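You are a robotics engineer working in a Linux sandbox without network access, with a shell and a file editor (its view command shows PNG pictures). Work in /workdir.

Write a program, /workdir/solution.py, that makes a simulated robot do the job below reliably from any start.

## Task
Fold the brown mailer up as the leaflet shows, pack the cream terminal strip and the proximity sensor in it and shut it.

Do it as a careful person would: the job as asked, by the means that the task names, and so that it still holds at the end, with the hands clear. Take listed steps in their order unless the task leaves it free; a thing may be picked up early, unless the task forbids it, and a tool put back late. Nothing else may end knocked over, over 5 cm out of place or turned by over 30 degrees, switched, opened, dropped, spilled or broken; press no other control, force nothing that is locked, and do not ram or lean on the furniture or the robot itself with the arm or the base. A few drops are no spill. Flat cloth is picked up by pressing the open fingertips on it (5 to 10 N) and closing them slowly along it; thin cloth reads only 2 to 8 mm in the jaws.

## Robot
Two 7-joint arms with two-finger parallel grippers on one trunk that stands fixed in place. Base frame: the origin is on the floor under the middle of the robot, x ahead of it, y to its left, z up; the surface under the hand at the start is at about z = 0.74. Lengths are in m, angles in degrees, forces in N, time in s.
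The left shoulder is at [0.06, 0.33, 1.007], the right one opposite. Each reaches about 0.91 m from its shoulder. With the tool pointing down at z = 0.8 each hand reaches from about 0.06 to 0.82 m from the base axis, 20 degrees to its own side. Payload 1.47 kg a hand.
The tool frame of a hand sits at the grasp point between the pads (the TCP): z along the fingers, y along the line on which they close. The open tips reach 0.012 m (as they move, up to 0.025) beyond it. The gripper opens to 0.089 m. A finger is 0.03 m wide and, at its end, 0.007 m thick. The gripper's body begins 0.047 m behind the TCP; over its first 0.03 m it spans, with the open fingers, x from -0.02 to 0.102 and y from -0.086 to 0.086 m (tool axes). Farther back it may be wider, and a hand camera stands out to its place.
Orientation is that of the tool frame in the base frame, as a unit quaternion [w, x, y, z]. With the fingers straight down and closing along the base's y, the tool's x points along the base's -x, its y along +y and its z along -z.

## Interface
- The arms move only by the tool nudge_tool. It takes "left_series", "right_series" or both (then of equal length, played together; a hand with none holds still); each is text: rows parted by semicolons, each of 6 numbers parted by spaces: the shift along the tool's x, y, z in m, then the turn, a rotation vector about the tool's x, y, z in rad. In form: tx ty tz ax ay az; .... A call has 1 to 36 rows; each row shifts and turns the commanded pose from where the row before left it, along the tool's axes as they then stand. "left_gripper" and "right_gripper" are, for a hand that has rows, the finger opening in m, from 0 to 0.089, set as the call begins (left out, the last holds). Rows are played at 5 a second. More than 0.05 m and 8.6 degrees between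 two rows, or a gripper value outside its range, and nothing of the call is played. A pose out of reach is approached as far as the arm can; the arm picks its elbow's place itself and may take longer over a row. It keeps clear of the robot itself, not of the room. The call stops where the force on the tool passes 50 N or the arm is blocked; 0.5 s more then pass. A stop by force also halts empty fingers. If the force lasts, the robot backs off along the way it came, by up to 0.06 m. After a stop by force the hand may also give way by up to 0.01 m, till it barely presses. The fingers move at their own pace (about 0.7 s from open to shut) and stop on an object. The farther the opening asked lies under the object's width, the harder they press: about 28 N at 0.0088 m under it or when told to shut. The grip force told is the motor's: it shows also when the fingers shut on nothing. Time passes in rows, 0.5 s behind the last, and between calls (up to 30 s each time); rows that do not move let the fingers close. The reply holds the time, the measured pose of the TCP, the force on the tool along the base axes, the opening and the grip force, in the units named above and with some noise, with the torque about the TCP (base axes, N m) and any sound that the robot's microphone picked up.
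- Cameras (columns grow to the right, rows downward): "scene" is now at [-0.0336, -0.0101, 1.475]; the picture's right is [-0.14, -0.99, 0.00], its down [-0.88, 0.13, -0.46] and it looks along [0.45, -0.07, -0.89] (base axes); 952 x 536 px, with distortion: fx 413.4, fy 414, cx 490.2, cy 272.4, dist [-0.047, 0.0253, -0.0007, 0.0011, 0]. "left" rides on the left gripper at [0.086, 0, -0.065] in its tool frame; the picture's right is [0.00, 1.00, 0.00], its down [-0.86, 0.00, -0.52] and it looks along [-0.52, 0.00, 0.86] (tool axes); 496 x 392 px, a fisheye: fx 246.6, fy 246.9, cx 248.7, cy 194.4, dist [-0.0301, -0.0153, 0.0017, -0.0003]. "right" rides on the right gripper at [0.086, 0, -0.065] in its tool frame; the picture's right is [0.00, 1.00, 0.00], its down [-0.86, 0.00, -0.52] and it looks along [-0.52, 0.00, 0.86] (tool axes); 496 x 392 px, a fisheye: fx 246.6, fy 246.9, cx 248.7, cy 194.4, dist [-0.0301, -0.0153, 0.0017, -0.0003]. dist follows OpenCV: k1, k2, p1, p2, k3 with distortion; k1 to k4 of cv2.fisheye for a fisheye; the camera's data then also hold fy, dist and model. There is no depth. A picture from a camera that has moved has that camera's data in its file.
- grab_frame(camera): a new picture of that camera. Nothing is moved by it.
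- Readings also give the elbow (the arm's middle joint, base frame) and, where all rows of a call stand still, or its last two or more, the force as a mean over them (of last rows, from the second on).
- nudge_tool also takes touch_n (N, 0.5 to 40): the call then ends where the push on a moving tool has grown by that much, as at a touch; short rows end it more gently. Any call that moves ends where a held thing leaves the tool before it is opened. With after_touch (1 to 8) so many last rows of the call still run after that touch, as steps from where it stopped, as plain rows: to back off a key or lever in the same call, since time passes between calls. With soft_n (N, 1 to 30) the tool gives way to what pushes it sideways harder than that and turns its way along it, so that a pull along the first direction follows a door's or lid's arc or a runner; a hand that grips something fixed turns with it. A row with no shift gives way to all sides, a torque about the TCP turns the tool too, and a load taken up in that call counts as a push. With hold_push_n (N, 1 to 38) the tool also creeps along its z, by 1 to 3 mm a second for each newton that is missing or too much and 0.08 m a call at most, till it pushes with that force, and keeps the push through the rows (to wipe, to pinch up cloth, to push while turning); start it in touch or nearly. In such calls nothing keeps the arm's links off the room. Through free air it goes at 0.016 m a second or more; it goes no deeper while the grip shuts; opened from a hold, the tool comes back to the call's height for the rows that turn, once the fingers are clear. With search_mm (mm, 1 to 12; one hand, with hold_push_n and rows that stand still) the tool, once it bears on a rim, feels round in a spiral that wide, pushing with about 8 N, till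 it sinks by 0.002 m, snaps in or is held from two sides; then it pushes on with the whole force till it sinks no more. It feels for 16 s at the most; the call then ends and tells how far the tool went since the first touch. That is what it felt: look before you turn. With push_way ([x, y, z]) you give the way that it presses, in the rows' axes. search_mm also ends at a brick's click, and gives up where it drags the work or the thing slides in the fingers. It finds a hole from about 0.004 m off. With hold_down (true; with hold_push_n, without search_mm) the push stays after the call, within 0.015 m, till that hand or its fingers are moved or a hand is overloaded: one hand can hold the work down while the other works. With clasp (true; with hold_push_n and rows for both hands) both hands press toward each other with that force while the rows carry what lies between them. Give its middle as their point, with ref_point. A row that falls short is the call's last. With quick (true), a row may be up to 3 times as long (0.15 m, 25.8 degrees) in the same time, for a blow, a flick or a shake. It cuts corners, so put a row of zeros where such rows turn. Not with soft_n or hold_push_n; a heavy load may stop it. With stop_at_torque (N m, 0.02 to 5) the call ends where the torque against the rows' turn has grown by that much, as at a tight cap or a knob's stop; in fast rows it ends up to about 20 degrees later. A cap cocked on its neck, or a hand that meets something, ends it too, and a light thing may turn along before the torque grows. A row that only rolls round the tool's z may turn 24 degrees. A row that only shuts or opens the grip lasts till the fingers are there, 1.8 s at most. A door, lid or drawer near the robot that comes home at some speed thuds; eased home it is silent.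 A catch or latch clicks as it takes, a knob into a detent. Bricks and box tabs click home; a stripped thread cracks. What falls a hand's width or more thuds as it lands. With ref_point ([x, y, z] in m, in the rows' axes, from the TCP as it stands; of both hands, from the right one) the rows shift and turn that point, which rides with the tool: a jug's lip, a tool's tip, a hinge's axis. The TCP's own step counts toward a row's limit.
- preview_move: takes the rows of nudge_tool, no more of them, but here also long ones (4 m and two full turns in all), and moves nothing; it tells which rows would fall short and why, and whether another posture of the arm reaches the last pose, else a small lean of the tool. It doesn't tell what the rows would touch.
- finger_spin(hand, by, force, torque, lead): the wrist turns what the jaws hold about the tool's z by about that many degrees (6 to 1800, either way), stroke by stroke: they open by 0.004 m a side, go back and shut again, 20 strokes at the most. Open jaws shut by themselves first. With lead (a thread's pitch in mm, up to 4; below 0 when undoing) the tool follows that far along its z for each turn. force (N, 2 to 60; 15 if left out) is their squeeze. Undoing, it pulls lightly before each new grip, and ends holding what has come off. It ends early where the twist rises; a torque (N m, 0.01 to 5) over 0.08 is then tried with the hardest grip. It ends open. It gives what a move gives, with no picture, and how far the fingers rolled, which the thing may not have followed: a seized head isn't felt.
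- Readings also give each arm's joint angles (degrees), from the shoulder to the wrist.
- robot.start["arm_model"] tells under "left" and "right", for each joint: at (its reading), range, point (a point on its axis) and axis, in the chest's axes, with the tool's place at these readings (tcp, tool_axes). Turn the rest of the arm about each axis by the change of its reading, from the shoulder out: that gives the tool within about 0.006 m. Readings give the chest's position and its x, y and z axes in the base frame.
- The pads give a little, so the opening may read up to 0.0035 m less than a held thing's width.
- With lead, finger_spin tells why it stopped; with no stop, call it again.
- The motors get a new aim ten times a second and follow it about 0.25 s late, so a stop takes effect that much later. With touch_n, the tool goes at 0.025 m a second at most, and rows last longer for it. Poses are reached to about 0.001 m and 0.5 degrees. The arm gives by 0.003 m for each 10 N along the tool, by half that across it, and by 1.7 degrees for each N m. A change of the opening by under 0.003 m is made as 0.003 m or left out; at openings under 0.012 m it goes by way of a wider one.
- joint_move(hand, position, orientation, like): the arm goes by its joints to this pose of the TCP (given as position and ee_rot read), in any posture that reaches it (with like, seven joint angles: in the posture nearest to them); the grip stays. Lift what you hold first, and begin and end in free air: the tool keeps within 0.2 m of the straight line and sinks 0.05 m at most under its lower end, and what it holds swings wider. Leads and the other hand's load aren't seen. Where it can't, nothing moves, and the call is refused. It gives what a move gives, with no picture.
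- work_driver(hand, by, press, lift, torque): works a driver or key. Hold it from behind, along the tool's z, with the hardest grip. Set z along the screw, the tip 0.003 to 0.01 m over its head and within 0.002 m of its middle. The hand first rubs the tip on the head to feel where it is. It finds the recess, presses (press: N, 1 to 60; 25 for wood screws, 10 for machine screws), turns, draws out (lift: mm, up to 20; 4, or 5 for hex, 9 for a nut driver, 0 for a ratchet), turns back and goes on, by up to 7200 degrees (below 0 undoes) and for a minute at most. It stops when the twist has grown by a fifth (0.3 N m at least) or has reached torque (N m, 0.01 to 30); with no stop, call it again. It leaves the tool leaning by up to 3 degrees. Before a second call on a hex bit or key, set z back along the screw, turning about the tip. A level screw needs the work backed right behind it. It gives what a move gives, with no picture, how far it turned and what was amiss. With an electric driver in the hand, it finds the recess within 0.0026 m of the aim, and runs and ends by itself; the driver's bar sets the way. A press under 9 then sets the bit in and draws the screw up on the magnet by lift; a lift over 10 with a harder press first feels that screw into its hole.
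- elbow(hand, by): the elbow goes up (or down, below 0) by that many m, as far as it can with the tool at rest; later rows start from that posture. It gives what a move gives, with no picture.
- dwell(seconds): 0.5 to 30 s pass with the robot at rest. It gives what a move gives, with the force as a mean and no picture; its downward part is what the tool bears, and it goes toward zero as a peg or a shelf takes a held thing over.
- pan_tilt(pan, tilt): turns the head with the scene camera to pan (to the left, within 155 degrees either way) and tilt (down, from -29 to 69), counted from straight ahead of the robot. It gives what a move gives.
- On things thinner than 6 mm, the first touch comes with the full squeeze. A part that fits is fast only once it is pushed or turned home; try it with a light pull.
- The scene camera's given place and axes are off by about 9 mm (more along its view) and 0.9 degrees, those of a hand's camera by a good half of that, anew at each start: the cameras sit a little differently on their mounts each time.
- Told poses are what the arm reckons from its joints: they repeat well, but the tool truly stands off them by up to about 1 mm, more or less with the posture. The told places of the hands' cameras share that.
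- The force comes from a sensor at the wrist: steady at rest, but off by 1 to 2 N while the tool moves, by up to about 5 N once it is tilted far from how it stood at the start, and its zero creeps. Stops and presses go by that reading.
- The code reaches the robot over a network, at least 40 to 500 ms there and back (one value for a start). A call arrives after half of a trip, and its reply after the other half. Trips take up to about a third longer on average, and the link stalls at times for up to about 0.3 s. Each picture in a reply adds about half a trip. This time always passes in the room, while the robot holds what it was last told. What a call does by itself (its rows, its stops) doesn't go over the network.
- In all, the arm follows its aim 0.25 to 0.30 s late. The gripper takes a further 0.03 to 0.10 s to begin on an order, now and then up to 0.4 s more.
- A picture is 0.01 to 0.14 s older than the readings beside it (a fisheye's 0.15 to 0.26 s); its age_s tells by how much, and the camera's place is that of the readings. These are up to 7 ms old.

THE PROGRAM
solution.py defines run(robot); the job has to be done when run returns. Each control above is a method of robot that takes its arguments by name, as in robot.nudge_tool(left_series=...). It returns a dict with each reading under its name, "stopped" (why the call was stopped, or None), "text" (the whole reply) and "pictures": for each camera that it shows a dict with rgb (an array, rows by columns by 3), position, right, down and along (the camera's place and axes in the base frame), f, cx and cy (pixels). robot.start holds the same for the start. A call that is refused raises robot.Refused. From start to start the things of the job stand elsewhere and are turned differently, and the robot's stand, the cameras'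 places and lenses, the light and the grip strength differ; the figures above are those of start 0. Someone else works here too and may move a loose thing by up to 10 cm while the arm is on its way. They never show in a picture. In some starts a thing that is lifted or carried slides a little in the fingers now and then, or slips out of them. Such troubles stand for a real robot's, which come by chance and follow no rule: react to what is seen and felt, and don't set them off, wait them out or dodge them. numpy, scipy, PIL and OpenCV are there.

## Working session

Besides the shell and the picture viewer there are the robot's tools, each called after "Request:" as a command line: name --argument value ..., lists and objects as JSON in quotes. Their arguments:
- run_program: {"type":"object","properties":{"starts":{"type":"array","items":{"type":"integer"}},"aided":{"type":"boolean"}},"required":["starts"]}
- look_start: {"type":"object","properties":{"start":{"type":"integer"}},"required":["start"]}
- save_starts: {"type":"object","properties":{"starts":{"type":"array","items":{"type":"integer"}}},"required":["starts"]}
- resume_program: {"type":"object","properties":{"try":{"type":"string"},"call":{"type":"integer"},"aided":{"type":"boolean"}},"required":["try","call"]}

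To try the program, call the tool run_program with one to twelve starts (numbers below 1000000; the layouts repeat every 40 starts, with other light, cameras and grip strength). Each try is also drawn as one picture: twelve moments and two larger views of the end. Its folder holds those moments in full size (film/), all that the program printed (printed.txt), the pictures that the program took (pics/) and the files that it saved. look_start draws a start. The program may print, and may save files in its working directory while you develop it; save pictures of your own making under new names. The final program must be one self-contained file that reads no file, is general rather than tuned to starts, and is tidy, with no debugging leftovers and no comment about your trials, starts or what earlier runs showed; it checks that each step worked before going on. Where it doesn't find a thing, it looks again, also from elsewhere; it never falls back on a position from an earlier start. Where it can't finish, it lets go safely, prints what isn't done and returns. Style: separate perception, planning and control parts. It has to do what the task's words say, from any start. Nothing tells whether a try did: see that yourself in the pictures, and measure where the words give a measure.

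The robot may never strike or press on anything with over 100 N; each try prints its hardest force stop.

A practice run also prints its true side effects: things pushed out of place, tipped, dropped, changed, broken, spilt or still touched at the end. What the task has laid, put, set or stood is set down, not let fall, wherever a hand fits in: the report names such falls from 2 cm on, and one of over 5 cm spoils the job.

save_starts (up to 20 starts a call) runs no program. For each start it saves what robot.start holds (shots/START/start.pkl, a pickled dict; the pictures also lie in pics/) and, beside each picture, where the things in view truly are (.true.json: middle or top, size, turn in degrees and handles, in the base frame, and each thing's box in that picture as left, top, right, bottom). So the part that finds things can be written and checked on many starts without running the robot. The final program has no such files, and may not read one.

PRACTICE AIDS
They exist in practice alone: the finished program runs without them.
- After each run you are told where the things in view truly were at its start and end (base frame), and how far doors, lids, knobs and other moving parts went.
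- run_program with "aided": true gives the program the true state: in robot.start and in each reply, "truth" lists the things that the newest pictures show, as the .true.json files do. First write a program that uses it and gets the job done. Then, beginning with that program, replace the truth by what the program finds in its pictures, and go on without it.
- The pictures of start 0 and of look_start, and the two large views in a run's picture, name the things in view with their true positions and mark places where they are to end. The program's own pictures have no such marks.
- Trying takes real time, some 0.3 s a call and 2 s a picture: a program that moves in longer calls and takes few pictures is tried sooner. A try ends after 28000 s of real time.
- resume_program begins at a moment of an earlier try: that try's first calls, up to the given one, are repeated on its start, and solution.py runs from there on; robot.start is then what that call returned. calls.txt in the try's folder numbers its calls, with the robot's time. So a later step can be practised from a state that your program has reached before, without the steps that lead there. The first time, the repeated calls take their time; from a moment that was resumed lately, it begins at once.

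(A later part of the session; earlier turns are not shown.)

```bash
cd /workdir; cp dev/final_v2.py solution.py; cat src/g_job.py
```

```text
# ======================================================================================
# The job
# ======================================================================================

TRIES = 3
SET_TIME = 12
WORST_COST = 40
SHUT = 87


def holds_card(opening):
    return CARD - 1.6 < opening < CARD + 2.5


def holds_doubled_card(opening):
    return 2 * CARD - 1 < opening < 2 * CARD + 6


def holds(part, opening):
    return part.height - 7 < opening < part.width + 4


class Job:
    """The steps of the leaflet, each checked before the next begins."""

    def __init__(self, robot):
        self.rig, self.sight, self.planner = Rig(robot), Sight(), Planner(robot.start)
        self.mailer = self.table = self.holder = self.carrier = None
        self.loose, self.packed = (), {}

    # ---- Looking

    def look(self, camera):
        if camera != "scene":
            self.rig.wait(0.5)
        return self.sight.view(camera, self.rig.picture(camera))

    def find_mailer(self, hands=()):
        """Looks where the mailer is now and how far its loose creases are bent; gives how far it has moved."""
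        sight, before = self.sight, self.mailer
        views = [self.look(camera) for camera in ("scene", *(NAME[side] for side in hands))]
        mailer = sight.fit(views, before, creases=self.loose)
        if sight.agreement(views[0], mailer) < 0.85:
            rough = sight.search(views[0], sight.search(views[0], before, range(-48, 49, 6)), range(-6, 7, 3))
            anew = sight.fit(views, rough, creases=self.loose)
            mailer = max(mailer, anew, key=lambda guess: sight.agreement(views[0], guess))
        if sight.agreement(views[0], mailer) < 0.6:
            raise Failed("the mailer is not seen in the shape that it should have")
        self.mailer = mailer
        distance, angle = gap(before.frame, mailer.frame)
        return distance + 2 * angle

    def expect(self, folds):
        self.mailer = self.mailer.folded(folds)

    # ---- Going out and coming home

    def options(self, side, ways, frame, others=None, beside=None):
        """A hand's options; beside are the ways of the other hand, if that is to work while this one holds."""
        joints, other = self.rig.joints(side), self.rig.joints(-side)
        options = self.planner.options(side, ways, frame, joints, {None: other, **(others or {})})
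        return self.planner.making_room(side, options, beside, frame, other) if beside else options

    def swing(self, side, joints):
        """Changes an arm's posture, in stages so short that the tool strays little."""
        start = self.rig.joints(side)
        poses, postures, _ = self.planner.stages(side, start, joints[None], 1 + int(abs(joints - start)[:6].max() / 70))
        for pose, posture in zip(poses[1:], postures[1:]):
            self.rig.swing(side, pose, posture)

    def set_out(self, side, ways, opening, frame=None, **planning):
        """Chooses a way and swings the arm, at home, into the posture for it."""
        frame = self.mailer.frame if frame is None else frame
        trouble = "no posture suits its way"
        for option in self.options(side, ways, frame, **planning)[:4]:
            if option.cost < WORST_COST:
                try:
                    self.swing(side, option.at_home)
                except Failed as failure:
                    trouble = failure
                    continue
                self.rig.grip(side, opening)
                return Trip(self.rig, side, option.way, frame)
        raise Failed(f"the {NAME[side]} hand cannot set out: {trouble}")

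    def go_home(self, side):
        self.rig.settle(side)
        self.rig.move(side, [self.planner.home(side, self.rig.pose(side)[:3, :3])], step=40, turn_step=8)

    def stand_by(self):
        """Sends both hands home, to either side of where the mailer is now."""
        self.planner.middle = self.mailer.y
        for side in NAME:
            self.go_home(side)

    def let_go(self, trip, opening=None):
        if opening:
            trip.grip(opening)
        self.rig.settle(trip.side)
        trip.go("leave")
        self.go_home(trip.side)

    def better_hand(self, working, holding):
        """The hand that had better work while the other holds; both kinds of ways are made for a given side."""
        frame = self.mailer.frame
        return min(NAME, key=lambda side: least_cost(self.options(-side, holding(-side), frame, beside=working(side))))

    def approach(self, side, make_ways, opening, beside):
        """Brings a hand up to the loose mailer, and starts afresh if that has been moved meanwhile."""
        for _ in range(TRIES):
            trip = self.set_out(side, make_ways(), opening, beside=beside())
            self.rig.move(side, trip.poses("approach")[:1], step=35)
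            if self.find_mailer() < 12:
                trip.frame = self.mailer.frame
                trip.go("approach")
                return trip
            self.go_home(side)
            self.find_mailer()
        raise Failed("the mailer does not lie still")

    def hold_down(self, side, make_ways, force, leeway, beside):
        for _ in range(TRIES):
            trip = self.approach(side, make_ways, 0, beside)
            height = trip.touch("touch", 3)
            if height is not None and height < 11:
                self.rig.press_down(side, force)
                if self.find_mailer() < leeway:
                    return trip
            self.let_go(trip)
            self.find_mailer()
        raise Failed(f"the {NAME[side]} hand does not get the mailer under its fingers")

    def pinch(self, side, make_ways, opening, beside):
        for _ in range(TRIES):
            trip = self.approach(side, make_ways, opening, beside)
            if holds_card(trip.grip(0)):
                trip.go("set", step=10, turn_step=3)
                return trip
            self.let_go(trip, opening)
            self.find_mailer()
        raise Failed(f"the {NAME[side]} hand does not get the card between its fingers")

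    def pinch_front(self, side, beside):
        trip = self.pinch(side, lambda: ways_to_pinch_front(side, self.mailer.folds["front"]), 36, beside)
        self.expect({"front": 89.5})
        self.find_mailer()
        return trip

    # ---- The steps

    def survey(self):
        """Finds the blank and, from several sides, how the cameras sit."""
        rig, sight = self.rig, self.sight
        for side in NAME:
            pose = rig.pose(side)
            rig.move(side, [shifted(pose, (0, 0, max(0, TABLE_Z + 300 - pose[2, 3])))], FULL_OPENING)
            self.go_home(side)
        for pan, tilt in ((0, 58), (-25, 55), (25, 55), (0, 40)):
            rig.call("pan_tilt", pan=pan, tilt=tilt)
            view = self.look("scene")
            self.mailer = sight.fit([view], sight.search(view, Mailer(450, 0, 0), range(-75, 76, 3)), 30)
            if sight.agreement(view, self.mailer) > 0.6:
                break
        else:
            raise Failed("the blank is not found")
        self.planner.room = sight.survey_table(view, self.mailer).ends
        self.stand_by()

        for _ in range(TRIES):
            views, middle = [self.look("scene")], pose_of((min(self.mailer.x + 20, 520), self.mailer.y, TABLE_Z))
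            for side in NAME:
                trip = self.set_out(side, ways_to_survey(side), FULL_OPENING, middle)
                for leg in trip.way:
                    trip.go(leg, step=45, turn_step=8)
                    views.append(self.look(NAME[side]))
                self.go_home(side)
            views.append(self.look("scene"))
            mailer = sight.fit(views, self.mailer, 30, calibrate=True, reaches=(24, 12, 6, 3, 2))
            if min(sight.agreement(view, mailer) for view in views) > 0.85:
                self.mailer, self.table = mailer, sight.survey_table(views[-1], mailer)
                return
            sight.mounts = Sight().mounts
            self.find_mailer()
        raise Failed("the pictures of the blank do not agree")

    def lift_front_edge(self, trip):
        """Rubs the front edge up with one fingertip, which presses toward the held back crease."""
        rig, side = self.rig, trip.side
        trip.go("approach", grip=LIFT_OPENING)
        rig.wait(0.5)
        zero = rig.force(side)
        height = trip.touch("touch", 2)
        if height is None or height > 12:
            return False
        frame, trip.frame = trip.frame, shifted(trip.frame, (0, 0, height - 2 * CARD))

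        def rub(poses, tilt, force):
            way = frame[:3, :3] @ ry(tilt) @ (1, 0, 0)
            rig.push(side, poses, max(1, force - zero @ way), way)

        for _ in range(TRIES):
            trip.go("seat", step=4)
            seated = rig.pose(side)[2, 3]
            rub([rig.aims[side]] * 5, 0, 5.5)
            rides_up = rig.pose(side)[2, 3] > seated + 0.5
            if not rides_up:
                break
            rig.settle(side)
            trip.frame = shifted(trip.frame, (0, 0, -0.6))
        for low, high in zip(LIFT_ANGLES, LIFT_ANGLES[1:]):
            rub(trip.poses(f"lift {high}"), (low + high) / 2 + 4, 5)
        rub(trip.poses("lower"), (LIFT_ANGLES[-1] + LIFT_RETURN) / 2 + 2, 3)
        rig.settle(side)
        trip.go("free")
        trip.frame = frame
        return True

    def raise_front_wall(self):
        rig, goal = self.rig, choose_work_place(self.table, self.mailer)

        def lifts(side):
            return ways_to_lift(side, np.linalg.solve(self.mailer.frame, goal.frame))

        side = self.better_hand(lifts, ways_to_hold_back_wall)
        parked = rig.joints(-side)
        for _ in range(TRIES):
            holder = self.hold_down(-side, lambda: ways_to_hold_back_wall(-side), 25, 6, lambda: lifts(side))
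            trip = self.set_out(side, lifts(side), LIFT_OPENING, others={UNHELD: parked})
            if self.lift_front_edge(trip):
                trip.go("scoop", grip=SCOOP_OPENING, step=15)
                trip.go("pinch", step=6, turn_step=3)
                if holds_card(trip.grip(0)):
                    break
                trip.grip(SCOOP_OPENING)
            rig.move(side, [shifted(rig.aims[side], (0, 0, 60))])
            self.go_home(side)
            self.let_go(holder)
            self.find_mailer()
        else:
            raise Failed("the front edge does not come up")
        rig.wait(SET_TIME)
        trip.go("rock")
        self.let_go(holder)
        trip.go(UNHELD)
        trip.go("drag", step=10, turn_step=3)
        trip.go("bend")
        rig.wait(SET_TIME)
        trip.go("ease")
        self.planner.middle = goal.y
        self.let_go(trip, 30)
        self.go_home(-side)
        self.mailer, self.loose = goal.folded({"front": 85, "back": 40}), ("back",)
        self.find_mailer([side])

    def raise_back_wall(self):
        def bends(side):
            return ways_to_bend_back_wall(side, self.mailer.folds["back"])

        side = self.better_hand(bends, ways_to_hold_outer_wall)
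        holder = self.hold_down(-side, lambda: ways_to_hold_outer_wall(-side), 20, 14, lambda: bends(side))
        for _ in range(TRIES):
            trip = self.set_out(side, bends(side), 0)
            trip.go("approach")
            trip.go("raise", step=10)
            trip.go("bend")
            self.rig.wait(SET_TIME)
            trip.go("ease", step=12)
            self.let_go(trip)
            self.expect({"back": 80})
            self.find_mailer([side])
            if self.mailer.folds["back"] > 62:
                self.let_go(holder)
                return
        raise Failed("the back wall does not stay up")

    def fold_ear(self, trip, wall):
        """Overbends an ear and tells whether it was felt to push back."""
        rig, side = self.rig, trip.side
        rig.move(side, trip.poses(f"bend {wall}")[:1], step=30)
        trip.go(f"bend {wall}", step=12)
        rig.wait(SET_TIME)
        bent = rig.force(side)
        trip.go(f"ease {wall}")
        rig.wait(1)
        return 0.4 < np.linalg.norm(bent - rig.force(side)) < 8

    def fold_ears(self, side):
        """Folds in the two ears on one side while the other hand holds the front wall; gives that hold."""
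        holder = self.pinch_front(-side, lambda: ways_to_fold_ears(side, self.mailer.folds))
        walls = ["back", "front"]
        for _ in range(TRIES):
            trip = self.set_out(side, ways_to_fold_ears(side, self.mailer.folds), 0)
            walls = [wall for wall in walls if not self.fold_ear(trip, wall)]
            self.go_home(side)
            self.expect({f"{NAME[side]} {wall} ear": 83 for wall in ("back", "front") if wall not in walls})
            self.find_mailer()
            if not walls:
                return holder
        raise Failed(f"the {NAME[side]} {walls[0]} ear does not fold")

    def raise_side_wall(self, trip, holder):
        """The holding hand tips the mailer, so that the other gets under the flat wall."""
        level = np.linalg.solve(trip.frame, self.rig.aims[holder.side])

        def tip_mailer(angles):
            self.rig.move(holder.side, [trip.frame @ rolled(holder.side, level, angle) for angle in angles])

        tip_mailer(span(0, TIPPED, 1.5))
        trip.go("approach", step=30)
        trip.go("under", step=10)
        tip_mailer(span(TIPPED, 0, 1.5))
        trip.go("raise", step=8)

    def turn_inner_wall(self, trip):
        """Straddles a raised side wall and closes the jaws over it; the hand has to keep to its way."""
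        rig, side = self.rig, trip.side
        rig.move(side, trip.poses("over")[:1], ROLL_IN[0][0])
        trip.go("over", step=6)
        rig.wait(SET_TIME)
        for (opening, *_), pose in zip(ROLL_IN, trip.poses("roll")):
            rig.move(side, [pose], opening, step=4)
            if opening > 20 and gap(rig.pose(side), pose)[0] > 6:
                raise Failed(f"the {NAME[side]} hand strays from its way")

    def roll_in(self, side, holder, sprung):
        """Raises a side wall, rolls its inner wall in and presses it; tells whether its tabs clicked home."""
        rig, clicks = self.rig, self.rig.clicks
        trip = self.set_out(side, ways_to_roll_in(side, sprung), FULL_OPENING if sprung else 0)
        if sprung:
            rig.move(side, trip.poses("catch")[:1], step=30)
            trip.go("catch", step=8)
        else:
            self.raise_side_wall(trip, holder)
        try:
            self.turn_inner_wall(trip)
        except Failed:
            rig.settle(side)
            trip.grip(ROLL_IN[0][0])
            self.withdraw(side)
            return False
        for _ in range(2 * TRIES):
            trip.grip(18)
            if trip.grip(0) < 3 * CARD + 0.8 or rig.clicks > clicks:
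                break
        trip.grip(22)
        rig.move(side, trip.poses("clear")[:1])
        trip.go("clear", grip=0)
        trip.touch("press", 20)
        self.let_go(trip)
        return rig.clicks > clicks

    def lock_side_wall(self, side, holder):
        name, sprung = NAME[side], False
        half_up = self.mailer.folded({f"{name} outer": 48, f"{name} top": 58, f"{name} inner": 25})
        for _ in range(TRIES):
            if self.roll_in(side, holder, sprung):
                break
            view = self.look("scene")
            sprung = self.sight.agreement(view, half_up) > self.sight.agreement(view, self.mailer)
        else:
            raise Failed(f"the {name} side wall does not click home")
        self.expect({f"{name} outer": 90, f"{name} top": 85, f"{name} inner": 94, "front": 89, "back": 90,
                     f"{name} front ear": 90, f"{name} back ear": 90})

    def fold_sides(self):
        near = LEFT if self.mailer.y >= 0 else RIGHT
        self.let_go(self.fold_ears(-near), 36)
        self.expect({"front": 85})
        former = self.fold_ears(near)
        holder = self.pinch(near, lambda: ways_to_pinch_tuck(near, self.mailer.folds["back"]), 70,
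                            lambda: ways_to_roll_in(-near))
        self.let_go(former, 36)
        self.expect({"front": 85, "back": 91})
        self.find_mailer()
        self.lock_side_wall(-near, holder)
        self.let_go(holder, 50)
        self.loose = ("lid",)
        holder = self.pinch_front(-near, lambda: ways_to_roll_in(near))
        self.lock_side_wall(near, holder)
        self.let_go(holder, 36)
        self.find_mailer()

    def overview(self):
        """The head's view, and the tints of the table where neither the mailer nor the arms hide it."""
        view, arms = self.look("scene"), np.vstack([self.planner.balls(side, self.rig.joints(side)) for side in NAME])
        return view, self.sight.tints_past(view, self.mailer, arms)

    def find_part(self, part, earlier):
        """Looks for a part on the table: with the head, with the hands, at last where the earlier tints have changed."""
        sight, (view, tints) = self.sight, self.overview()
        foot = sight.part_on_table(view, part, self.mailer, WITHIN_REACH)
        for side in (part.side, -part.side):
            if foot is None:
                trip = self.set_out(side, ways_to_scan(side), FULL_OPENING)
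                for leg in trip.way:
                    if foot is None:
                        trip.go(leg, step=40)
                        around = Plan.around(self.rig.pose(side)[:, 3], 340, 2.0)
                        foot = sight.part_on_table(self.look(NAME[side]), part, self.mailer, around)
                self.go_home(side)
        if foot is None:
            likely = newly_grey(tints, earlier) * (WITHIN_REACH.points(0)[..., 0] > self.table.edge)
            foot = sight.part_on_table(view, part, self.mailer, WITHIN_REACH, likely)
        if foot is None:
            raise Failed(f"the {part.name} is not found")
        return foot

    def make_room(self, foot):
        """Slides the mailer away from a part on the table that lies too near it."""
        shift = shift_away_from(np.linalg.solve(self.mailer.frame, foot))
        if shift:
            trip = self.pinch_front(LEFT if shift > 0 else RIGHT, lambda: None)
            trip.frame = trip.frame @ pose_of((0, shift, 0))
            trip.go("set", step=10)
            self.mailer = replace(self.mailer, x=trip.frame[0, 3], y=trip.frame[1, 3])
            self.let_go(trip, 36)
            self.stand_by()
            self.find_mailer()

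    def reach_for(self, part, foot, confirmed):
        """Brings a hand over a part and, if that lies on the table, looks at it again from there.

        On the table it is the hand on the part's side, so that nothing is carried past the lid.
        Gives the trip that the hand is on, or None if the part is no longer near where it was.
        A place that two searches have confirmed holds good even if the hand's camera cannot make the part out.
        """
        frame, inside = self.mailer.frame, part in self.packed
        sides = NAME if inside else [LEFT if np.linalg.solve(frame, foot)[1, 3] > 0 else RIGHT]
        opening = part.width + (11 if inside else 28)

        def ways(side, place, foot):
            return ways_to_pack(side, part, np.linalg.solve(frame, foot), opening, place, self.mailer.folds)

        def cost(side, place):
            return least_cost(self.options(side, ways(side, place, foot), frame)) + 8 * (place is None)

        side, place = min(product(sides, (place_for(part, self.packed), None)), key=lambda choice: cost(*choice))
        trip = self.set_out(side, ways(side, place, foot), opening)
        trip.go("hover", step=30)
        if inside:
            return trip
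        plan, aim_now = Plan.around(foot[:, 3], 120, 1.0), self.rig.aims[side]
        likely = within(plan.points(0), foot, part.length / 2 + 20, part.width / 2 + 15)
        foot = self.sight.part_on_table(self.look(NAME[side]), part, self.mailer, plan, likely)
        if foot is None and confirmed:
            return trip
        for way in [] if foot is None else ways(side, place, foot):
            if sum(gap(frame @ way["hover"][-1], aim_now)) < 45:
                return Trip(self.rig, side, way, frame)
        self.withdraw(side)
        return None

    def withdraw(self, side):
        """Takes a hand straight up to above the lid, and home."""
        pose = self.rig.pose(side)
        self.rig.settle(side)
        self.rig.move(side, [shifted(pose, (0, 0, max(0, TABLE_Z + 270 - pose[2, 3])))])
        self.go_home(side)

    def carry(self, part, side, poses):
        """Carries a part through poses and tells whether it is still held."""
        self.rig.play(side, densify(self.rig.aims[side], poses, 14, 6))
        return holds(part, self.rig.opening(side))

    def release(self, side):
        self.rig.grip(side, min(self.rig.opening(side) + 9, FULL_OPENING))
        self.carrier = None

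    def lay_in(self, part, trip):
        """Takes a part and sets it down in the mailer; tells whether it got there without being lost.

        A part that sits askew in the jaws, or does not go in, is put aside.
        """
        rig, side = self.rig, trip.side
        over, grasp = trip.poses("take")
        rig.move(side, trip.poses("hover")[-1:])
        rig.touch(side, [over, grasp], 6, step=5)
        if gap(rig.pose(side), grasp)[0] > 8 or not holds(part, trip.grip(0)):
            return False
        self.carrier = side
        if not self.carry(part, side, trip.poses("lift", "bring")):
            return False
        self.find_mailer()
        overhang = self.sight.overhang(self.look(NAME[side]), rig.pose(side) @ np.linalg.inv(grasp_of(part)))
        offset = 0 if overhang is None else overhang - part.length / 2
        trip.frame = self.mailer.frame
        if "carry" in trip.way and abs(offset) < 18:
            trip.frame = self.mailer.frame @ pose_of((offset, 0, 0))
            if not self.carry(part, side, trip.poses("carry")):
                return False
            height = trip.touch("lower", 3)
            if not holds(part, rig.opening(side)):
                return False
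            if height is None or height < 35:
                self.release(side)
                trip.go("leave", step=12)
                return True
            self.carry(part, side, trip.poses("carry"))
        if self.carry(part, side, trip.poses("put aside")[:1]):
            trip.touch("put aside", 3)
        return False

    def look_inside(self, side, parts):
        self.find_mailer()
        self.stand_by()
        self.set_out(side, ways_to_look_inside(side), FULL_OPENING).go("view", step=40)
        self.packed = self.sight.parts_in_mailer(self.look(NAME[side]), parts, self.mailer)
        self.go_home(side)

    def pack_part(self, part, earlier):
        """Packs a part. If it falls into the mailer, or lies in the way there, it is taken up and laid anew."""
        foot = None
        for _ in range(2 * TRIES):
            self.find_mailer()
            inside, former = part in self.packed, foot
            if inside:
                foot = self.mailer.frame @ self.packed[part]
            else:
                foot = self.find_part(part, earlier)
                self.make_room(foot)
            trip = self.reach_for(part, foot, former is not None and gap(former, foot)[0] < 10)
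            if trip:
                laid = self.lay_in(part, trip)
                if not laid:
                    self.release(trip.side)
                self.withdraw(trip.side)
                self.look_inside(trip.side, PARTS[:PARTS.index(part) + 1])
                if (laid or inside) and part in self.packed and lies_clear(part, self.packed[part]):
                    return
        raise Failed(f"the {part.name} does not get into the mailer")

    def pack(self):
        _, earlier = self.overview()
        for part in PARTS:
            self.pack_part(part, earlier)

    def fold_wing(self, side):
        """Folds a wing against the lid and keeps it squeezed there."""
        rig = self.rig
        for _ in range(TRIES):
            trip = self.set_out(side, ways_to_fold_wing(side), WING_OPENING)
            rig.move(side, trip.poses("bend")[:1], step=30)
            trip.go("bend", step=12)
            for (opening, _), pose in zip(WING_SQUEEZE, trip.poses("squeeze")):
                rig.move(side, [pose], opening, step=5)
            if holds_doubled_card(trip.grip(0)):
                self.expect({f"{NAME[side]} wing": 170})
                return trip
            self.let_go(trip, WING_OPENING)
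            self.find_mailer()
        raise Failed(f"the {NAME[side]} wing does not fold")

    def hold_wall_top(self, side):
        return self.hold_down(side, lambda: ways_to_hold_wall_top(side), 12, 6, lambda: ways_to_lower_lid(-side))

    def leave_wing(self, trip):
        self.let_go(trip, 24)
        self.expect({f"{NAME[trip.side]} wing": 103})

    def fold_flaps(self):
        """Folds the wings and the tuck; one hand always keeps the mailer in its place."""
        self.find_mailer()
        near = self.better_hand(ways_to_lower_lid, ways_to_hold_wall_top)
        tuck = self.pinch(near, lambda: ways_to_fold_tuck(near, self.mailer.folds), 44, lambda: ways_to_fold_wing(-near))
        self.expect({**UPRIGHT, "lid": 0})
        self.find_mailer()
        first = self.fold_wing(-near)
        tuck.go("bend")
        self.rig.wait(SET_TIME)
        if not holds_card(self.rig.opening(near)):
            raise Failed("the tuck has slipped from the fingers")
        tuck.go("ease")
        self.let_go(tuck, 30)
        self.expect({"tuck": 70})
        self.find_mailer()
        second = self.fold_wing(near)
        self.leave_wing(first)
        self.holder = self.hold_wall_top(-near)
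        self.leave_wing(second)

    def lower_lid(self, side):
        """Lowers the lid with the tuck bent in; an arm that gets stuck on the way begins again on another."""
        for leans in (STRADDLE_LEANS, STRADDLE_LEANS[1:2], STRADDLE_LEANS[::2]):
            self.find_mailer()
            trip = self.set_out(side, ways_to_lower_lid(side, max(0, self.mailer.folds["lid"] - 4), leans), STRADDLE_OPENING)
            trip.go("approach")
            trip.go("bend", step=8)
            with suppress(Failed):
                trip.go("lower", step=8)
                return trip
            trip.grip(STRADDLE_OPENING + 20)
            self.withdraw(side)
            self.expect({"lid": 30})
        raise Failed("the lid does not come down")

    def tuck_in(self, holder):
        """Gets the tuck inside, and the hand that held the mailer takes the lid over. Gives that hand's trip."""
        rig, side = self.rig, -holder.side
        trip = self.lower_lid(side)
        presser = Trip(rig, -side, ways_to_press_lid(-side)[0], trip.frame)
        rig.settle(-side)
        rig.move(-side, [shifted(rig.aims[-side], (0, 0, 15))])
        presser.go("approach")
        presser.go("take over", step=4)
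        self.let_go(trip, STRADDLE_OPENING + 12)
        return presser

    def measure_lid(self):
        """Looks at the lid from both sides and gives how far it is down."""
        self.find_mailer()
        for side in NAME:
            self.set_out(side, ways_to_look_at_lid(side), FULL_OPENING).go("view", step=40)
        for _ in range(2):
            self.find_mailer(NAME)
        for side in NAME:
            self.go_home(side)
        return self.mailer.folds["lid"]

    def shut(self):
        side = self.holder.side
        presser = self.tuck_in(self.holder)
        for force in (10, 16, 22):
            presser.touch("press", force)
            self.rig.wait(SET_TIME)
            self.let_go(presser)
            self.expect({"lid": 86, "tuck": 92, "left wing": 95, "right wing": 95})
            lid = self.measure_lid()
            if lid > SHUT:
                return
            if lid < TUCKED_IN - 8:
                presser = self.tuck_in(self.hold_wall_top(side))
            else:
                presser = self.set_out(side, ways_to_press_lid(side), 0)
                presser.go("approach")
                presser.go("take over", step=4)
        self.let_go(presser)
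        raise Failed("the lid does not stay shut")

    def give_up(self):
        """Sets down what is carried, lets go and takes both hands clear."""
        rig = self.rig
        for side in NAME:
            with suppress(Failed):
                rig.settle(side)
                if side == self.carrier:
                    rig.touch(side, [shifted(rig.aims[side], (0, 0, TABLE_Z + 25 - rig.aims[side][2, 3]))], 3)
                rig.grip(side, min(rig.opening(side) + 20, FULL_OPENING))
                if rig.aims[side][2, 3] < TABLE_Z + 270:
                    rig.move(side, [rig.aims[side] @ pose_of((0, 0, -50))])
                self.withdraw(side)


def run(robot):
    job = Job(robot)
    steps = [("find the blank", job.survey), ("fold the front wall up", job.raise_front_wall),
             ("fold the back wall up", job.raise_back_wall), ("fold the ears and the side walls in", job.fold_sides),
             ("pack the parts", job.pack), ("fold the wings and the tuck", job.fold_flaps), ("shut the lid", job.shut)]
    for number, (_, step) in enumerate(steps):
        try:
            step()
        except Failed as failure:
            job.give_up()
            print(f"Stopped: {failure}. Not done: {'; '.join(what for what, _ in steps[number:])}.")
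            return
    print("The mailer is folded, packed and shut.")
```

```bash
cd /workdir; cat src/a_geometry.py src/b_mailer.py src/d_ways.py
```

```text
"""Folds a die-cut mailer, packs two parts in it and shuts it, with two arms.

Lengths are in mm and angles in degrees; a pose is a 4 x 4 matrix. The mailer's frame lies on the
table under the middle of its floor, x toward the lid, y to the left. A side is +1 (left) or -1 (right).
"""
from contextlib import suppress
from dataclasses import dataclass, field, replace
from itertools import product

import cv2
import numpy as np
from scipy.optimize import least_squares
from scipy.spatial.transform import Rotation

LEFT, RIGHT = 1, -1
NAME = {LEFT: "left", RIGHT: "right"}
TABLE_Z = 740.0


class Failed(Exception):
    """A step did not work and cannot be put right."""


# ======================================================================================
# Geometry
# ======================================================================================

def cos_sin(angle):
    return np.cos(np.radians(angle)), np.sin(np.radians(angle))


def turn(axis, angle):
    x, y, z = axis
    cross = np.array([[0, -z, y], [z, 0, -x], [-y, x, 0]], float)
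    c, s = cos_sin(angle)
    return np.eye(3) + s * cross + (1 - c) * cross @ cross


def rx(angle):
    return turn((1, 0, 0), angle)


def ry(angle):
    return turn((0, 1, 0), angle)


def rz(angle):
    return turn((0, 0, 1), angle)


def rotvec(rotation):
    return Rotation.from_matrix(rotation).as_rotvec()


def pose_of(position=(0, 0, 0), rotation=np.eye(3)):
    pose = np.eye(4)
    pose[:3, :3], pose[:3, 3] = rotation, position
    return pose


def about(point, rotation):
    """The motion that turns space about a point."""
    return pose_of(point - rotation @ point, rotation)


def shifted(pose, shift):
    return pose_of(shift) @ pose


def apply(pose, points):
    return np.asarray(points, float) @ pose[:3, :3].T + pose[:3, 3]


def within(points, frame, half_x, half_y):
    """Which points lie, seen from above, in a rectangle round a frame's origin."""
    return (abs((points[..., :2] - frame[:2, 3]) @ frame[:2, :2]) < (half_x, half_y)).all(axis=-1)


def gap(a, b):
    """Distance and angle between two poses."""
    return np.linalg.norm(b[:3, 3] - a[:3, 3]), np.degrees(np.linalg.norm(rotvec(a[:3, :3].T @ b[:3, :3])))


def blend(a, b, share):
    rotation = Rotation.from_rotvec(share * rotvec(a[:3, :3].T @ b[:3, :3])).as_matrix()
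    return pose_of(a[:3, 3] + share * (b[:3, 3] - a[:3, 3]), a[:3, :3] @ rotation)


def densify(start, poses, step, angle_step):
    """The way from start through the poses, in steps no longer than those given."""
    way = []
    for pose in poses:
        distance, angle = gap(start, pose)
        count = max(1, int(np.ceil(max(distance / step, angle / angle_step) - 1e-6)))
        way += [blend(start, pose, (i + 1) / count) for i in range(count)]
        start = pose
    return way


def span(first, last, step):
    """Even steps from just after first up to last."""
    return np.linspace(first, last, max(1, int(np.ceil(abs(last - first) / step))) + 1)[1:]


def resample(polygon, step):
    corners = np.asarray(polygon, float)
    return np.vstack([a + np.outer(span(0, 1, step / np.linalg.norm(b - a)), b - a)
                      for a, b in zip(corners, np.roll(corners, -1, axis=0))])


# ======================================================================================
# The mailer
# ======================================================================================

CARD = 3.0
HALF_DEPTH, HALF_WIDTH = 56.5, 93.3
BACK_HEIGHT, SIDE_HEIGHT = 62.8, 67.0
EAR_Y, WING_Y = 90.0, 82.0
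FRONT_EDGE, TUCK_CREASE, TUCK_EDGE = 117.4, 229.0, 284.7


def cutting_plan():
    """Each panel of the flat blank: its parent, a point and the axis of its crease, its outline."""
    def mirrored(half):
        return half + [(x, -y) for x, y in reversed(half)]

    lid_x = HALF_DEPTH + BACK_HEIGHT
    front = [(-HALF_DEPTH, EAR_Y), (-FRONT_EDGE, EAR_Y), (-FRONT_EDGE, 10), (-FRONT_EDGE + 7, 7), (-FRONT_EDGE + 10, 1)]
    tuck = [(TUCK_CREASE, 76.7), (262, 76.7), (273, 73.5), (281, 65), (TUCK_EDGE, 53)]
    ear = [(59.5, EAR_Y), (59.5, 141), (100.5, 141), (113.8, 117.3), (116.2, EAR_Y)]
    wing = [(122, WING_Y), (124, 90), (128, 99), (135.5, 109), (148, 120.5), (168, 134.7), (202.5, 134.7), (220.5, WING_Y)]
    inner = [(52.5, 163.2), (49.3, 222.7), (39, 222.7), (37, 226), (21, 226), (19, 222.7)]
    plan = {
        "floor": (None, None, None, mirrored([(-HALF_DEPTH, HALF_WIDTH), (HALF_DEPTH, HALF_WIDTH)])),
        "front": ("floor", (-HALF_DEPTH, 0), (0, 1), mirrored(front)),
        "back": ("floor", (HALF_DEPTH, 0), (0, -1), mirrored([(HALF_DEPTH, EAR_Y), (lid_x, EAR_Y)])),
        "lid": ("back", (lid_x, 0), (0, -1), mirrored([(lid_x, WING_Y), (TUCK_CREASE, WING_Y)])),
        "tuck": ("lid", (TUCK_CREASE, 0), (0, -1), mirrored(tuck)),
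    }
    for side, name in NAME.items():
        for part, parent, outline in (
                ("front ear", "front", [(-x, y) for x, y in ear]),
                ("back ear", "back", ear),
                ("wing", "lid", wing),
                ("outer", "floor", [(-56.3, HALF_WIDTH), (-56.3, 156.3), (56.3, 156.3), (56.3, HALF_WIDTH)]),
                ("top", name + " outer", [(-53, 156.3), (-53, 163.2), (53, 163.2), (53, 156.3)]),
                ("inner", name + " top", inner + [(-x, y) for x, y in reversed(inner)])):
            crease = (0, side * outline[0][1])
            plan[f"{name} {part}"] = (parent, crease, (side, 0), [(x, side * y) for x, y in outline])
    return plan


PANELS = cutting_plan()
RIMS = {name: resample(panel[3], 5.0) for name, panel in PANELS.items()}


def panel_poses(folds):
    """Where each panel of the flat blank gets to, in the mailer's frame, with the creases so bent."""
    poses = {"floor": np.eye(4)}
    for name, (parent, point, axis, _) in PANELS.items():
        if parent:
            poses[name] = poses[parent] @ about(np.array([*point, CARD / 2]), turn((*axis, 0), folds.get(name, 0)))
    return poses


@dataclass(frozen=True)
class Mailer:
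    """Where the mailer lies and how far each of its creases is bent."""
    x: float
    y: float
    yaw: float
    folds: dict = field(default_factory=dict)

    @property
    def frame(self):
        return pose_of((self.x, self.y, TABLE_Z), rz(self.yaw))

    def folded(self, folds):
        return replace(self, folds={**self.folds, **folds})

    def rims(self, heights=(0, CARD)):
        """The outline of each panel, at these depths in the card, as loops of points."""
        frame = self.frame
        return [apply(frame @ pose, np.c_[RIMS[name], np.full(len(RIMS[name]), height)])
                for name, pose in panel_poses(self.folds).items() for height in heights]


# ======================================================================================
# The parts
# ======================================================================================

@dataclass(frozen=True)
class Part:
    """A part to be packed: its size, where along it to grip, its side of the mailer, and how it looks.

    The looks are stretches along the part, each with its two ends, its width and its tint.
    """
    name: str
    length: float
    width: float
    height: float
    grip_at: float
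    side: int
    looks: tuple

    def corners(self, foot):
        return apply(foot, [(x * self.length / 2, y * self.width / 2, 0) for x in (-1, 1) for y in (-1, 1)])


PARTS = (Part("terminal strip", 88, 30, 16, 0, LEFT, ((-44, 44, 32, 0.11),)),
         Part("proximity sensor", 71, 28, 24, -6, RIGHT,
              ((-35, -28, 18, 0.4), (-28, 19, 20, 0.1), (19, 26, 15, 0.3), (26, 36, 12, 0.09))))


# ======================================================================================
# Planning: the ways of the tool, in the mailer's frame
#
# A way is a dict of legs, each a list of poses, in the order in which they are travelled.
# ======================================================================================

NEAR, OUTWARD, FAR, INWARD = 0, -90, 180, 90
NEAR_JAW = np.array([-1, 0, 0])
FINGER_END = np.array([(x, y, z) for x in (-15, 15) for y, z in ((0, 0), (4, 0), (7, -4))], float)
BACK_CREASE = np.array([HALF_DEPTH, 0, CARD / 2])
UPRIGHT = {"front": 90, "back": 90}
OVERBEND = 144
FULL_OPENING = 88.0


def aim(side, camera, lean=0.0, pitch=0.0):
    """Fingers down with the camera on the named side; the wrist leans outward and pitches toward the lid."""
    return rx(-side * lean) @ ry(pitch) @ rz(side * camera) @ np.diag([-1.0, 1.0, -1.0])


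def finger_length(opening):
    """How far the fingertips, which swing on links, reach beyond the TCP."""
    return 24.5 + np.sqrt(55 ** 2 - (opening / 2 - 9) ** 2) - np.sqrt(55 ** 2 - 9 ** 2)


def tips_at(point, rotation, opening=0.0, jaw=(0, 0, 0)):
    """The pose with the middle between the fingertips at a point, or else the tip that lies toward jaw."""
    offset = (0, np.sign(rotation[:, 1] @ jaw) * opening / 2, finger_length(opening))
    return pose_of(np.asarray(point) - rotation @ offset, rotation)


def pushing(panel, spot, folds, rotation, opening=0.0):
    """The pose in which the shut fingers, or the near one of the open, touch a spot on a panel's outside."""
    pose = panel_poses(folds)[panel]
    signs = [np.sign(rotation[:, 1] @ NEAR_JAW)] if opening else [-1, 1]
    corners = np.vstack([FINGER_END * (1, sign, 1) for sign in signs])
    sunk = (corners @ rotation.T @ pose[:3, 2]).max()
    return tips_at(apply(pose, (*spot, -sunk)), rotation, opening, NEAR_JAW)


def pinching(panel, spot, folds, rotation):
    """The pose that pinches a spot; the rotation is the tool's for the panel standing upright."""
    pose = panel_poses(folds)[panel]
    return tips_at(apply(pose, (*spot, CARD / 2)), pose[:3, :3] @ ry(90 * np.sign(spot[0])) @ rotation)


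def ways_to_survey(side):
    """Three places from which a hand's camera sees the blank from different sides."""
    return [{f"view {camera}": [tips_at((0, side * 50, 240), aim(side, camera, 12), FULL_OPENING)]
             for camera in (25, 110, 195)}]


def way_to_press(point, rotation):
    """Down with shut fingers on a point."""
    pose = tips_at(point, rotation)
    pose = shifted(pose, (0, 0, abs(rotation[2, :2]) @ (15, 4)))
    return {"approach": [shifted(pose, (0, 0, 60)), shifted(pose, (0, 0, 12))], "touch": [shifted(pose, (0, 0, -6))],
            "leave": [shifted(pose, (0, 0, 60))]}


def ways_to_hold_back_wall(side):
    return [way_to_press((98, side * 8, CARD), aim(side, FAR, lean, pitch)) for pitch, lean in ((16, 25), (10, 25), (6, 35))]


def ways_to_hold_outer_wall(side):
    return [way_to_press((0, side * 143, CARD), aim(side, OUTWARD, 30))]


def ways_to_hold_wall_top(side):
    return [way_to_press((-32, side * 87.5, SIDE_HEIGHT), aim(side, FAR, 45))]


LIFT_OPENING, SCOOP_OPENING = 60, 70
LIFT_ANGLES = (0, 10, 24, 38, 52)
LIFT_RETURN, RAISED = 36, 88
DRAWN_BACK = (-25, 0, 0)
UNHELD = "lay"


def front_edge(tilt):
    """The middle of the front wall's free edge when the floor is tilted up about the back crease."""
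    return apply(about(BACK_CREASE, ry(tilt)), (-FRONT_EDGE, 0, CARD / 2))


def front_pinch(side, camera, tilt, wall, lean=15):
    """The pinch on the front wall, which stands at the angle wall while the floor is tilted."""
    pose = pinching("front", (-HALF_DEPTH - 31, side * 27), {"front": wall - tilt}, aim(side, camera, lean))
    return about(BACK_CREASE, ry(tilt)) @ pose


def way_to_drag(side, camera, goal):
    """Drags the mailer by its upright front wall to the pose goal and overbends that wall there."""
    def pinch(wall):
        return goal @ front_pinch(side, camera, 0, wall)

    laid = shifted(front_pinch(side, camera, 0, RAISED), DRAWN_BACK)
    return {"drag": [shifted(pose, (0, 0, 3)) for pose in (laid, pinch(RAISED))] + [pinch(RAISED)],
            "bend": [pinch(wall) for wall in span(RAISED, OVERBEND, 4)],
            "ease": [pinch(wall) for wall in span(OVERBEND, 87, 4)],
            "leave": [shifted(pinch(87), (-4, 0, 60))]}


def ways_to_lift(side, goal):
    """Lifts the front edge by friction, gets a pad behind it, pinches the wall and rocks the floor down."""
    def way(camera):
        def pad(x, z):
            return tips_at((x, side * 27, z), aim(side, camera, pitch=-5), LIFT_OPENING, NEAR_JAW)

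        def rub(tilt):
            return shifted(pad(-FRONT_EDGE, 0), front_edge(tilt) - front_edge(0))

        def scoop(tilt):
            rotation = aim(side, camera, pitch=-15)
            point = front_edge(tilt) + (-2, side * 27, 0) + (12 + tilt / 4.5) * rotation[:, 2]
            return tips_at(point, rotation, SCOOP_OPENING, NEAR_JAW)

        legs = {"approach": [pad(-108, 60), pad(-108, 12)], "touch": [pad(-108, -3)],
                "seat": [pad(-108, 8), pad(-125, 8), pad(-125, 0), pad(-FRONT_EDGE - 1, 0)]}
        for low, high in zip(LIFT_ANGLES, LIFT_ANGLES[1:]):
            legs[f"lift {high}"] = [rub(tilt) for tilt in np.linspace(low, high, 11)[1:]]
        behind = shifted(scoop(10), (-14, 0, 0))
        return {**legs,
                "lower": [rub(tilt) for tilt in span(LIFT_ANGLES[-1], LIFT_RETURN, 2)],
                "free": [shifted(rub(LIFT_RETURN), (-45, 0, 5))],
                "scoop": [shifted(behind, (0, 0, 80)), behind] + [scoop(tilt) for tilt in span(7, 74, 3)],
                "pinch": [front_pinch(side, camera, RAISED, RAISED, 0)],
                "rock": [front_pinch(side, camera, tilt, RAISED, (RAISED - tilt) * 15 / (RAISED - 45))
                         for tilt in span(RAISED, 45, 3)],
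                UNHELD: [shifted(front_pinch(side, camera, tilt, RAISED), DRAWN_BACK) for tilt in range(45, -1, -3)],
                **way_to_drag(side, camera, goal)}

    return [way(OUTWARD), way(INWARD)]


def ways_to_bend_back_wall(side, rest):
    """Hooks behind the tuck's edge, brings the lid upright, slides down behind it and overbends the wall."""
    def way(camera, lean, swing):
        def hook(angle):
            edge = BACK_CREASE + ry(-angle) @ (TUCK_EDGE - HALF_DEPTH, side * 35, 0)
            swung = rz(side * swing * np.clip((85 - angle) / 40, 0, 1))
            rotation = ry(max(0, angle - 70) / 2) @ swung @ aim(side, camera, lean)
            return tips_at(edge + (8 + abs(rotation[0, :2]) @ (15, 5), 0, -26), rotation)

        def push(angle, radius, pitch):
            return pushing("back", (HALF_DEPTH + radius, side * 10), {"back": angle}, ry(pitch) @ aim(side, camera, lean))

        first = hook(rest - 7)
        return {"approach": [shifted(first, (-40, side * 140, 70)), shifted(first, (0, side * 110, 15)), first],
                "raise": [hook(angle) for angle in span(rest - 7, 100, 3)] + [push(105, 180, 15), push(106, 52, 15)],
                "bend": [push(angle, 52, 15 - (angle - 106) / 2) for angle in span(106, OVERBEND, 3)],
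                "ease": [push(angle, 52, 15 - (angle - 106) / 2) for angle in span(OVERBEND, 106, 4)]
                + [push(106, 190, 15)] + [shifted(hook(angle), (0, 0, -8)) for angle in span(106, 70, 4)],
                "leave": [shifted(hook(70), (5, 0, 60))]}

    return [way(camera, lean, swing) for lean, swing in ((20, 0), (35, 22)) for camera in (OUTWARD, INWARD)]


def ways_to_pinch_front(side, wall):
    def pinch(angle, radius):
        return pinching("front", (-HALF_DEPTH - radius, side * 27), {"front": angle}, aim(side, OUTWARD, 20))

    return [{"approach": [pinch(wall, 110), pinch(wall, 30)], "set": [pinch(89.5, 29.5)], "leave": [pinch(87, 110)]}]


def ways_to_pinch_tuck(side, wall):
    """Straddles the tuck's edge, draws the leaning lid upright and pinches the tuck."""
    def straddle(angle, radius, pitch=0):
        point = BACK_CREASE + ry(-angle) @ (radius, side * 40, 0)
        return tips_at(point, aim(side, OUTWARD, 20, pitch))

    over = shifted(straddle(wall, 200, -5), (5, 0, 0))
    return [{"approach": [shifted(over, (0, 0, 55)), over] + [straddle(angle, 195) for angle in span(wall, 89, 3)],
             "set": [straddle(92, 193, -2)], "leave": [straddle(88, 262)]}]


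def ways_to_fold_ears(side, folds):
    """Sweeps each ear round, at first by its far end, where the hand keeps clear of the lid's wing."""
    legs, outside = {}, (0, side * 55, 22)
    for wall, end, swing in (("back", 1, 15), ("front", -1, 0)):
        ear, rotation = f"{NAME[side]} {wall} ear", rz(side * swing) @ aim(side, NEAR, 55)

        def push(angle):
            spot = (end * (HALF_DEPTH + 26), side * (EAR_Y + np.interp(angle, (25, 85), (41, 30))))
            return pushing(ear, spot, {**folds, ear: angle}, rotation)

        legs[f"bend {wall}"] = [shifted(push(-20), outside)] + [push(angle) for angle in span(-26, 148, 6)]
        legs[f"ease {wall}"] = [push(angle) for angle in span(148, 70, 8)] + [shifted(push(70), outside)]
    return [legs]


def rolled(side, pose, angle):
    """A hand's pose once it has tipped the mailer, about the crease on its own side, by an angle."""
    return shifted(about(np.array([0, side * 95.0, CARD / 2]), rx(-side * angle)) @ pose, (0, 0, min(angle / 4, 1.5)))


TIPPED = 13
EXACTING = ("over", "roll")
# The inner fingertip's y and z and the hand's lean; while the wall is rolled in, the opening comes first.
OVER_THE_WALL = ((142, 98, 50), (97, 110, 42), (68, 104, 34), (50, 88, 27), (42, 68, 20))
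ROUND_THE_SPRUNG_WALL = ((125, 162, 55), (120, 90, 55), (96, 94, 55), (78, 110, 55), (45, 107, 40))
ROLL_IN = ((60, 41, 52, 18), (55, 44, 46, 15), (49, 48, 40, 12), (42, 54, 33, 9), (35, 61, 27.5, 6),
           (29, 67, 24, 3), (23, 72.5, 23.5, 0), (17, 78.5, 24.5, 0), (4, 87.8, 26.5, 0))


def ways_to_roll_in(side, sprung=False):
    """Raises a side wall from below, rolls its inner wall in between the jaws and presses it home.

    A wall that has been up and has sprung back half way is caught with the jaws wide open.
    """
    def way(camera, x, pitch):
        def tip(y, z, lean, opening=0):
            rotation = aim(side, camera, lean, pitch)
            return tips_at((x, side * y, z), rotation, opening, (0, -side, 0))

        def top(z):
            return shifted(tip(89.8, z, 0), (-x - 15, 0, -15 * cos_sin(pitch)[1]))

        over = [tip(*place, ROLL_IN[0][0]) for place in OVER_THE_WALL]
        if sprung:
            legs = {"catch": [tip(*place, FULL_OPENING) for place in ROUND_THE_SPRUNG_WALL], "over": over[-2:]}
        else:
            legs = {"approach": [tip(255, 100, 55), tip(255, 48, 55)], "under": [tip(196, 44, 55), tip(192, 52, 55)],
                    "raise": [tip(172, 77, 55), tip(140, 98, 50)], "over": over}
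        return {**legs, "roll": [tip(y, z, lean, opening) for opening, y, z, lean in ROLL_IN],
                "clear": [tip(89.8, 88, 0), top(80)], "press": [top(58)], "leave": [top(110)]}

    return [way(NEAR, -5, -10), way(FAR, -20, -20)]


def ways_to_scan(side):
    """Two places from which a hand's camera sees the table beside the mailer."""
    return [{f"view {y}": [tips_at((0, side * y, 270), aim(side, OUTWARD), FULL_OPENING)] for y in (330, 200)}]


def fouls(pose, opening, points):
    """How many of some points lie within the hand's outline."""
    x, y, z = apply(np.linalg.inv(pose), points).T
    fingers = (abs(x) < 18) & (abs(y) < opening / 2 + np.interp(z, (-55, -30, -15), (55, 25, 14))) & (-70 < z) & (z < 26)
    body = (np.hypot(x / 0.8, y) < 52) & (z < -45)
    camera = (-60 < x) & (x < 112) & (abs(y) < 23) & (-126 < z) & (z < -60)
    return (fingers | body | camera).sum()


def lies_clear(part, foot):
    """Whether a part on the mailer's floor leaves room for the tuck and the wings to come down."""
    x, y, _ = part.corners(foot).T
    return -HALF_DEPTH + 6 < x.min() and x.max() < HALF_DEPTH + 3 and abs(y).max() < WING_Y - 6


def place_for(part, packed):
    """Where across the floor to lay a part, with room for a finger between it and the other one."""
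    taken = [y for other, foot in packed.items() if other != part for y in other.corners(foot)[:, 1]]

    def room(y):
        return min(max(min(taken) - y, y - max(taken)), part.width / 2 + 16) if taken else 0

    return max(range(-50, 51), key=lambda y: room(y) - abs(y - 23 * part.side) / 100)


def shift_away_from(foot):
    """How far sideways the mailer has to go for a hand to get at a part beside it; zero if there is room."""
    x, y = foot[:2, 3]
    return y - np.copysign(200, y) if abs(x) < 140 and abs(y) < 175 else 0


def grasp_of(part):
    """The tool's pose over the spot by which a part is held; the part lies along x, with the camera toward -x."""
    return tips_at((0, 0, 5.5), aim(LEFT, NEAR, pitch=-12), part.width)


def ways_to_pack(side, part, foot, opening, place, folds):
    """Takes a part that lies at the pose foot, by either end, and lays it near the back wall, at a place across the floor.

    With no place given, it is only laid beside the mailer, the other way round, to be taken anew.
    """
    def way(end):
        take = foot @ pose_of((part.grip_at, 0, 0), rz(90 - 90 * end)) @ grasp_of(part)
        aside = pose_of((3, side * 195, 0), rz(180 * (place is None))) @ grasp_of(part)
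        out = side * max(250, side * take[1, 3])
        legs = {"hover": [shifted(take, (0, 0, height)) for height in (230, 115)],
                "take": [shifted(take, (0, 0, 30)), take], "lift": [shifted(take, (0, 0, 87))],
                "bring": [shifted(take, (0, out - take[1, 3], 87)), shifted(aside, (0, side * 55, 87))],
                "put aside": [shifted(aside, (0, 0, height)) for height in (87, -5)]}
        if place is None:
            return legs
        lay = shifted(grasp_of(part), (HALF_DEPTH - 10.5 - part.length / 2, place, CARD))
        return {**legs, "carry": [shifted(lay, (0, 0, 84))], "lower": [shifted(lay, (0, 0, -5))],
                "leave": [shifted(lay, (-2, 0, 40)), shifted(lay, (-12, 0, 110))]}

    def fouling(way):
        poses = densify(way["hover"][0], way["take"] + way["lift"] + way["bring"], 25, 10)
        return sum(fouls(pose, opening, points) for pose in poses)

    points = np.vstack(Mailer(0, 0, 0, folds).rims((CARD / 2,))) - (0, 0, TABLE_Z)
    points = points[points[:, 2] > 3 * CARD]
    ways = sorted((way(1), way(-1)), key=fouling)
    return [way for way in ways if not fouling(way)] or ways[:1]


def ways_to_look_inside(side):
    return [{"view": [tips_at((-10, -side * 55, 255), aim(side, OUTWARD), FULL_OPENING)]}]


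WING_OPENING = 56
WING_SQUEEZE = ((36, 50), (20, 52), (0, 55))


def ways_to_fold_wing(side):
    """Sweeps a wing round with the near finger and squeezes it against the lid."""
    rotation, wing = aim(side, INWARD, 78), f"{NAME[side]} wing"

    def push(angle):
        return pushing(wing, (178, side * (WING_Y + 40)), {**UPRIGHT, wing: angle}, rotation, WING_OPENING)

    def jaws(x, y, opening):
        return tips_at((x, side * y, 123 + (y - 48) / 5), rotation, opening)

    return [{"bend": [shifted(push(-20), (0, side * 45, 10))] + [push(angle) for angle in span(-25, 135, 5)],
             "squeeze": [jaws(x, 48, opening) for opening, x in WING_SQUEEZE],
             "leave": [jaws(50, 50, 24), jaws(50, 110, 24), jaws(55, 160, 24)]}]


def ways_to_fold_tuck(side, folds):
    def pinch(angle, y=50, lying=UPRIGHT):
        return pinching("tuck", (TUCK_CREASE + 44, side * y), {**lying, "tuck": angle}, aim(side, OUTWARD, 86))

    return [{"approach": [pinch(0, 130, folds), pinch(0, 50, folds)], "set": [shifted(pinch(0), (0, 0, -1))],
             "bend": [pinch(angle) for angle in span(0, 122, 4)],
             "ease": [pinch(angle) for angle in span(122, 74, 4)], "leave": [pinch(74, 140)]}]


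STRADDLE_OPENING, TUCKED_IN = 50, 69
STRADDLE_LEANS = (0, -13, 15)


def ways_to_lower_lid(side, start=0, leans=STRADDLE_LEANS):
    """Straddles the corner of lid and tuck, bends the tuck in and lowers the lid till the tuck is inside."""
    def way(lean):
        def push(lid, tuck, radius=43):
            rotation = ry(10 + 0.62 * max(0, tuck - 90) - 0.9 * lid) @ aim(side, OUTWARD, lean)
            return pushing("tuck", (TUCK_CREASE + radius, side * 25), {**UPRIGHT, "lid": lid, "tuck": tuck},
                           rotation, STRADDLE_OPENING)

        last = push(TUCKED_IN, 114, 38)
        return {"approach": [shifted(push(start, 55), (0, 0, 50)), push(start, 55)],
                "bend": [push(start, tuck) for tuck in span(55, 114, 4)],
                "lower": [push(lid, 114, 43 - max(0, lid - 64)) for lid in span(start, TUCKED_IN, 2.5)],
                "leave": [shifted(last, (-10, 0, 10)), shifted(last, (-48, side * 20, 75))]}

    return [way(lean) for lean in leans]


def ways_to_press_lid(side):
    """Comes from the top of the side wall, takes the lid over from the other hand and presses it home."""
    def push(lid):
        rotation = ry(90 - lid) @ aim(side, FAR, 35)
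        return pushing("lid", (TUCK_CREASE - 15, side * 50), {**UPRIGHT, "lid": lid}, rotation)

    return [{"approach": [tips_at((-32, side * 115, 105), aim(side, FAR, 45)),
                          tips_at((-30, side * 110, 135), aim(side, FAR, 35)), push(54)],
             "take over": [push(lid) for lid in span(54, 74, 2)], "press": [push(lid) for lid in span(74, 96, 2)],
             "leave": [shifted(push(90), (0, 0, 50))]}]


def ways_to_look_at_lid(side):
    return [{"view": [tips_at((-10, side * 170, 170), aim(side, OUTWARD, 20), FULL_OPENING)]}]
```

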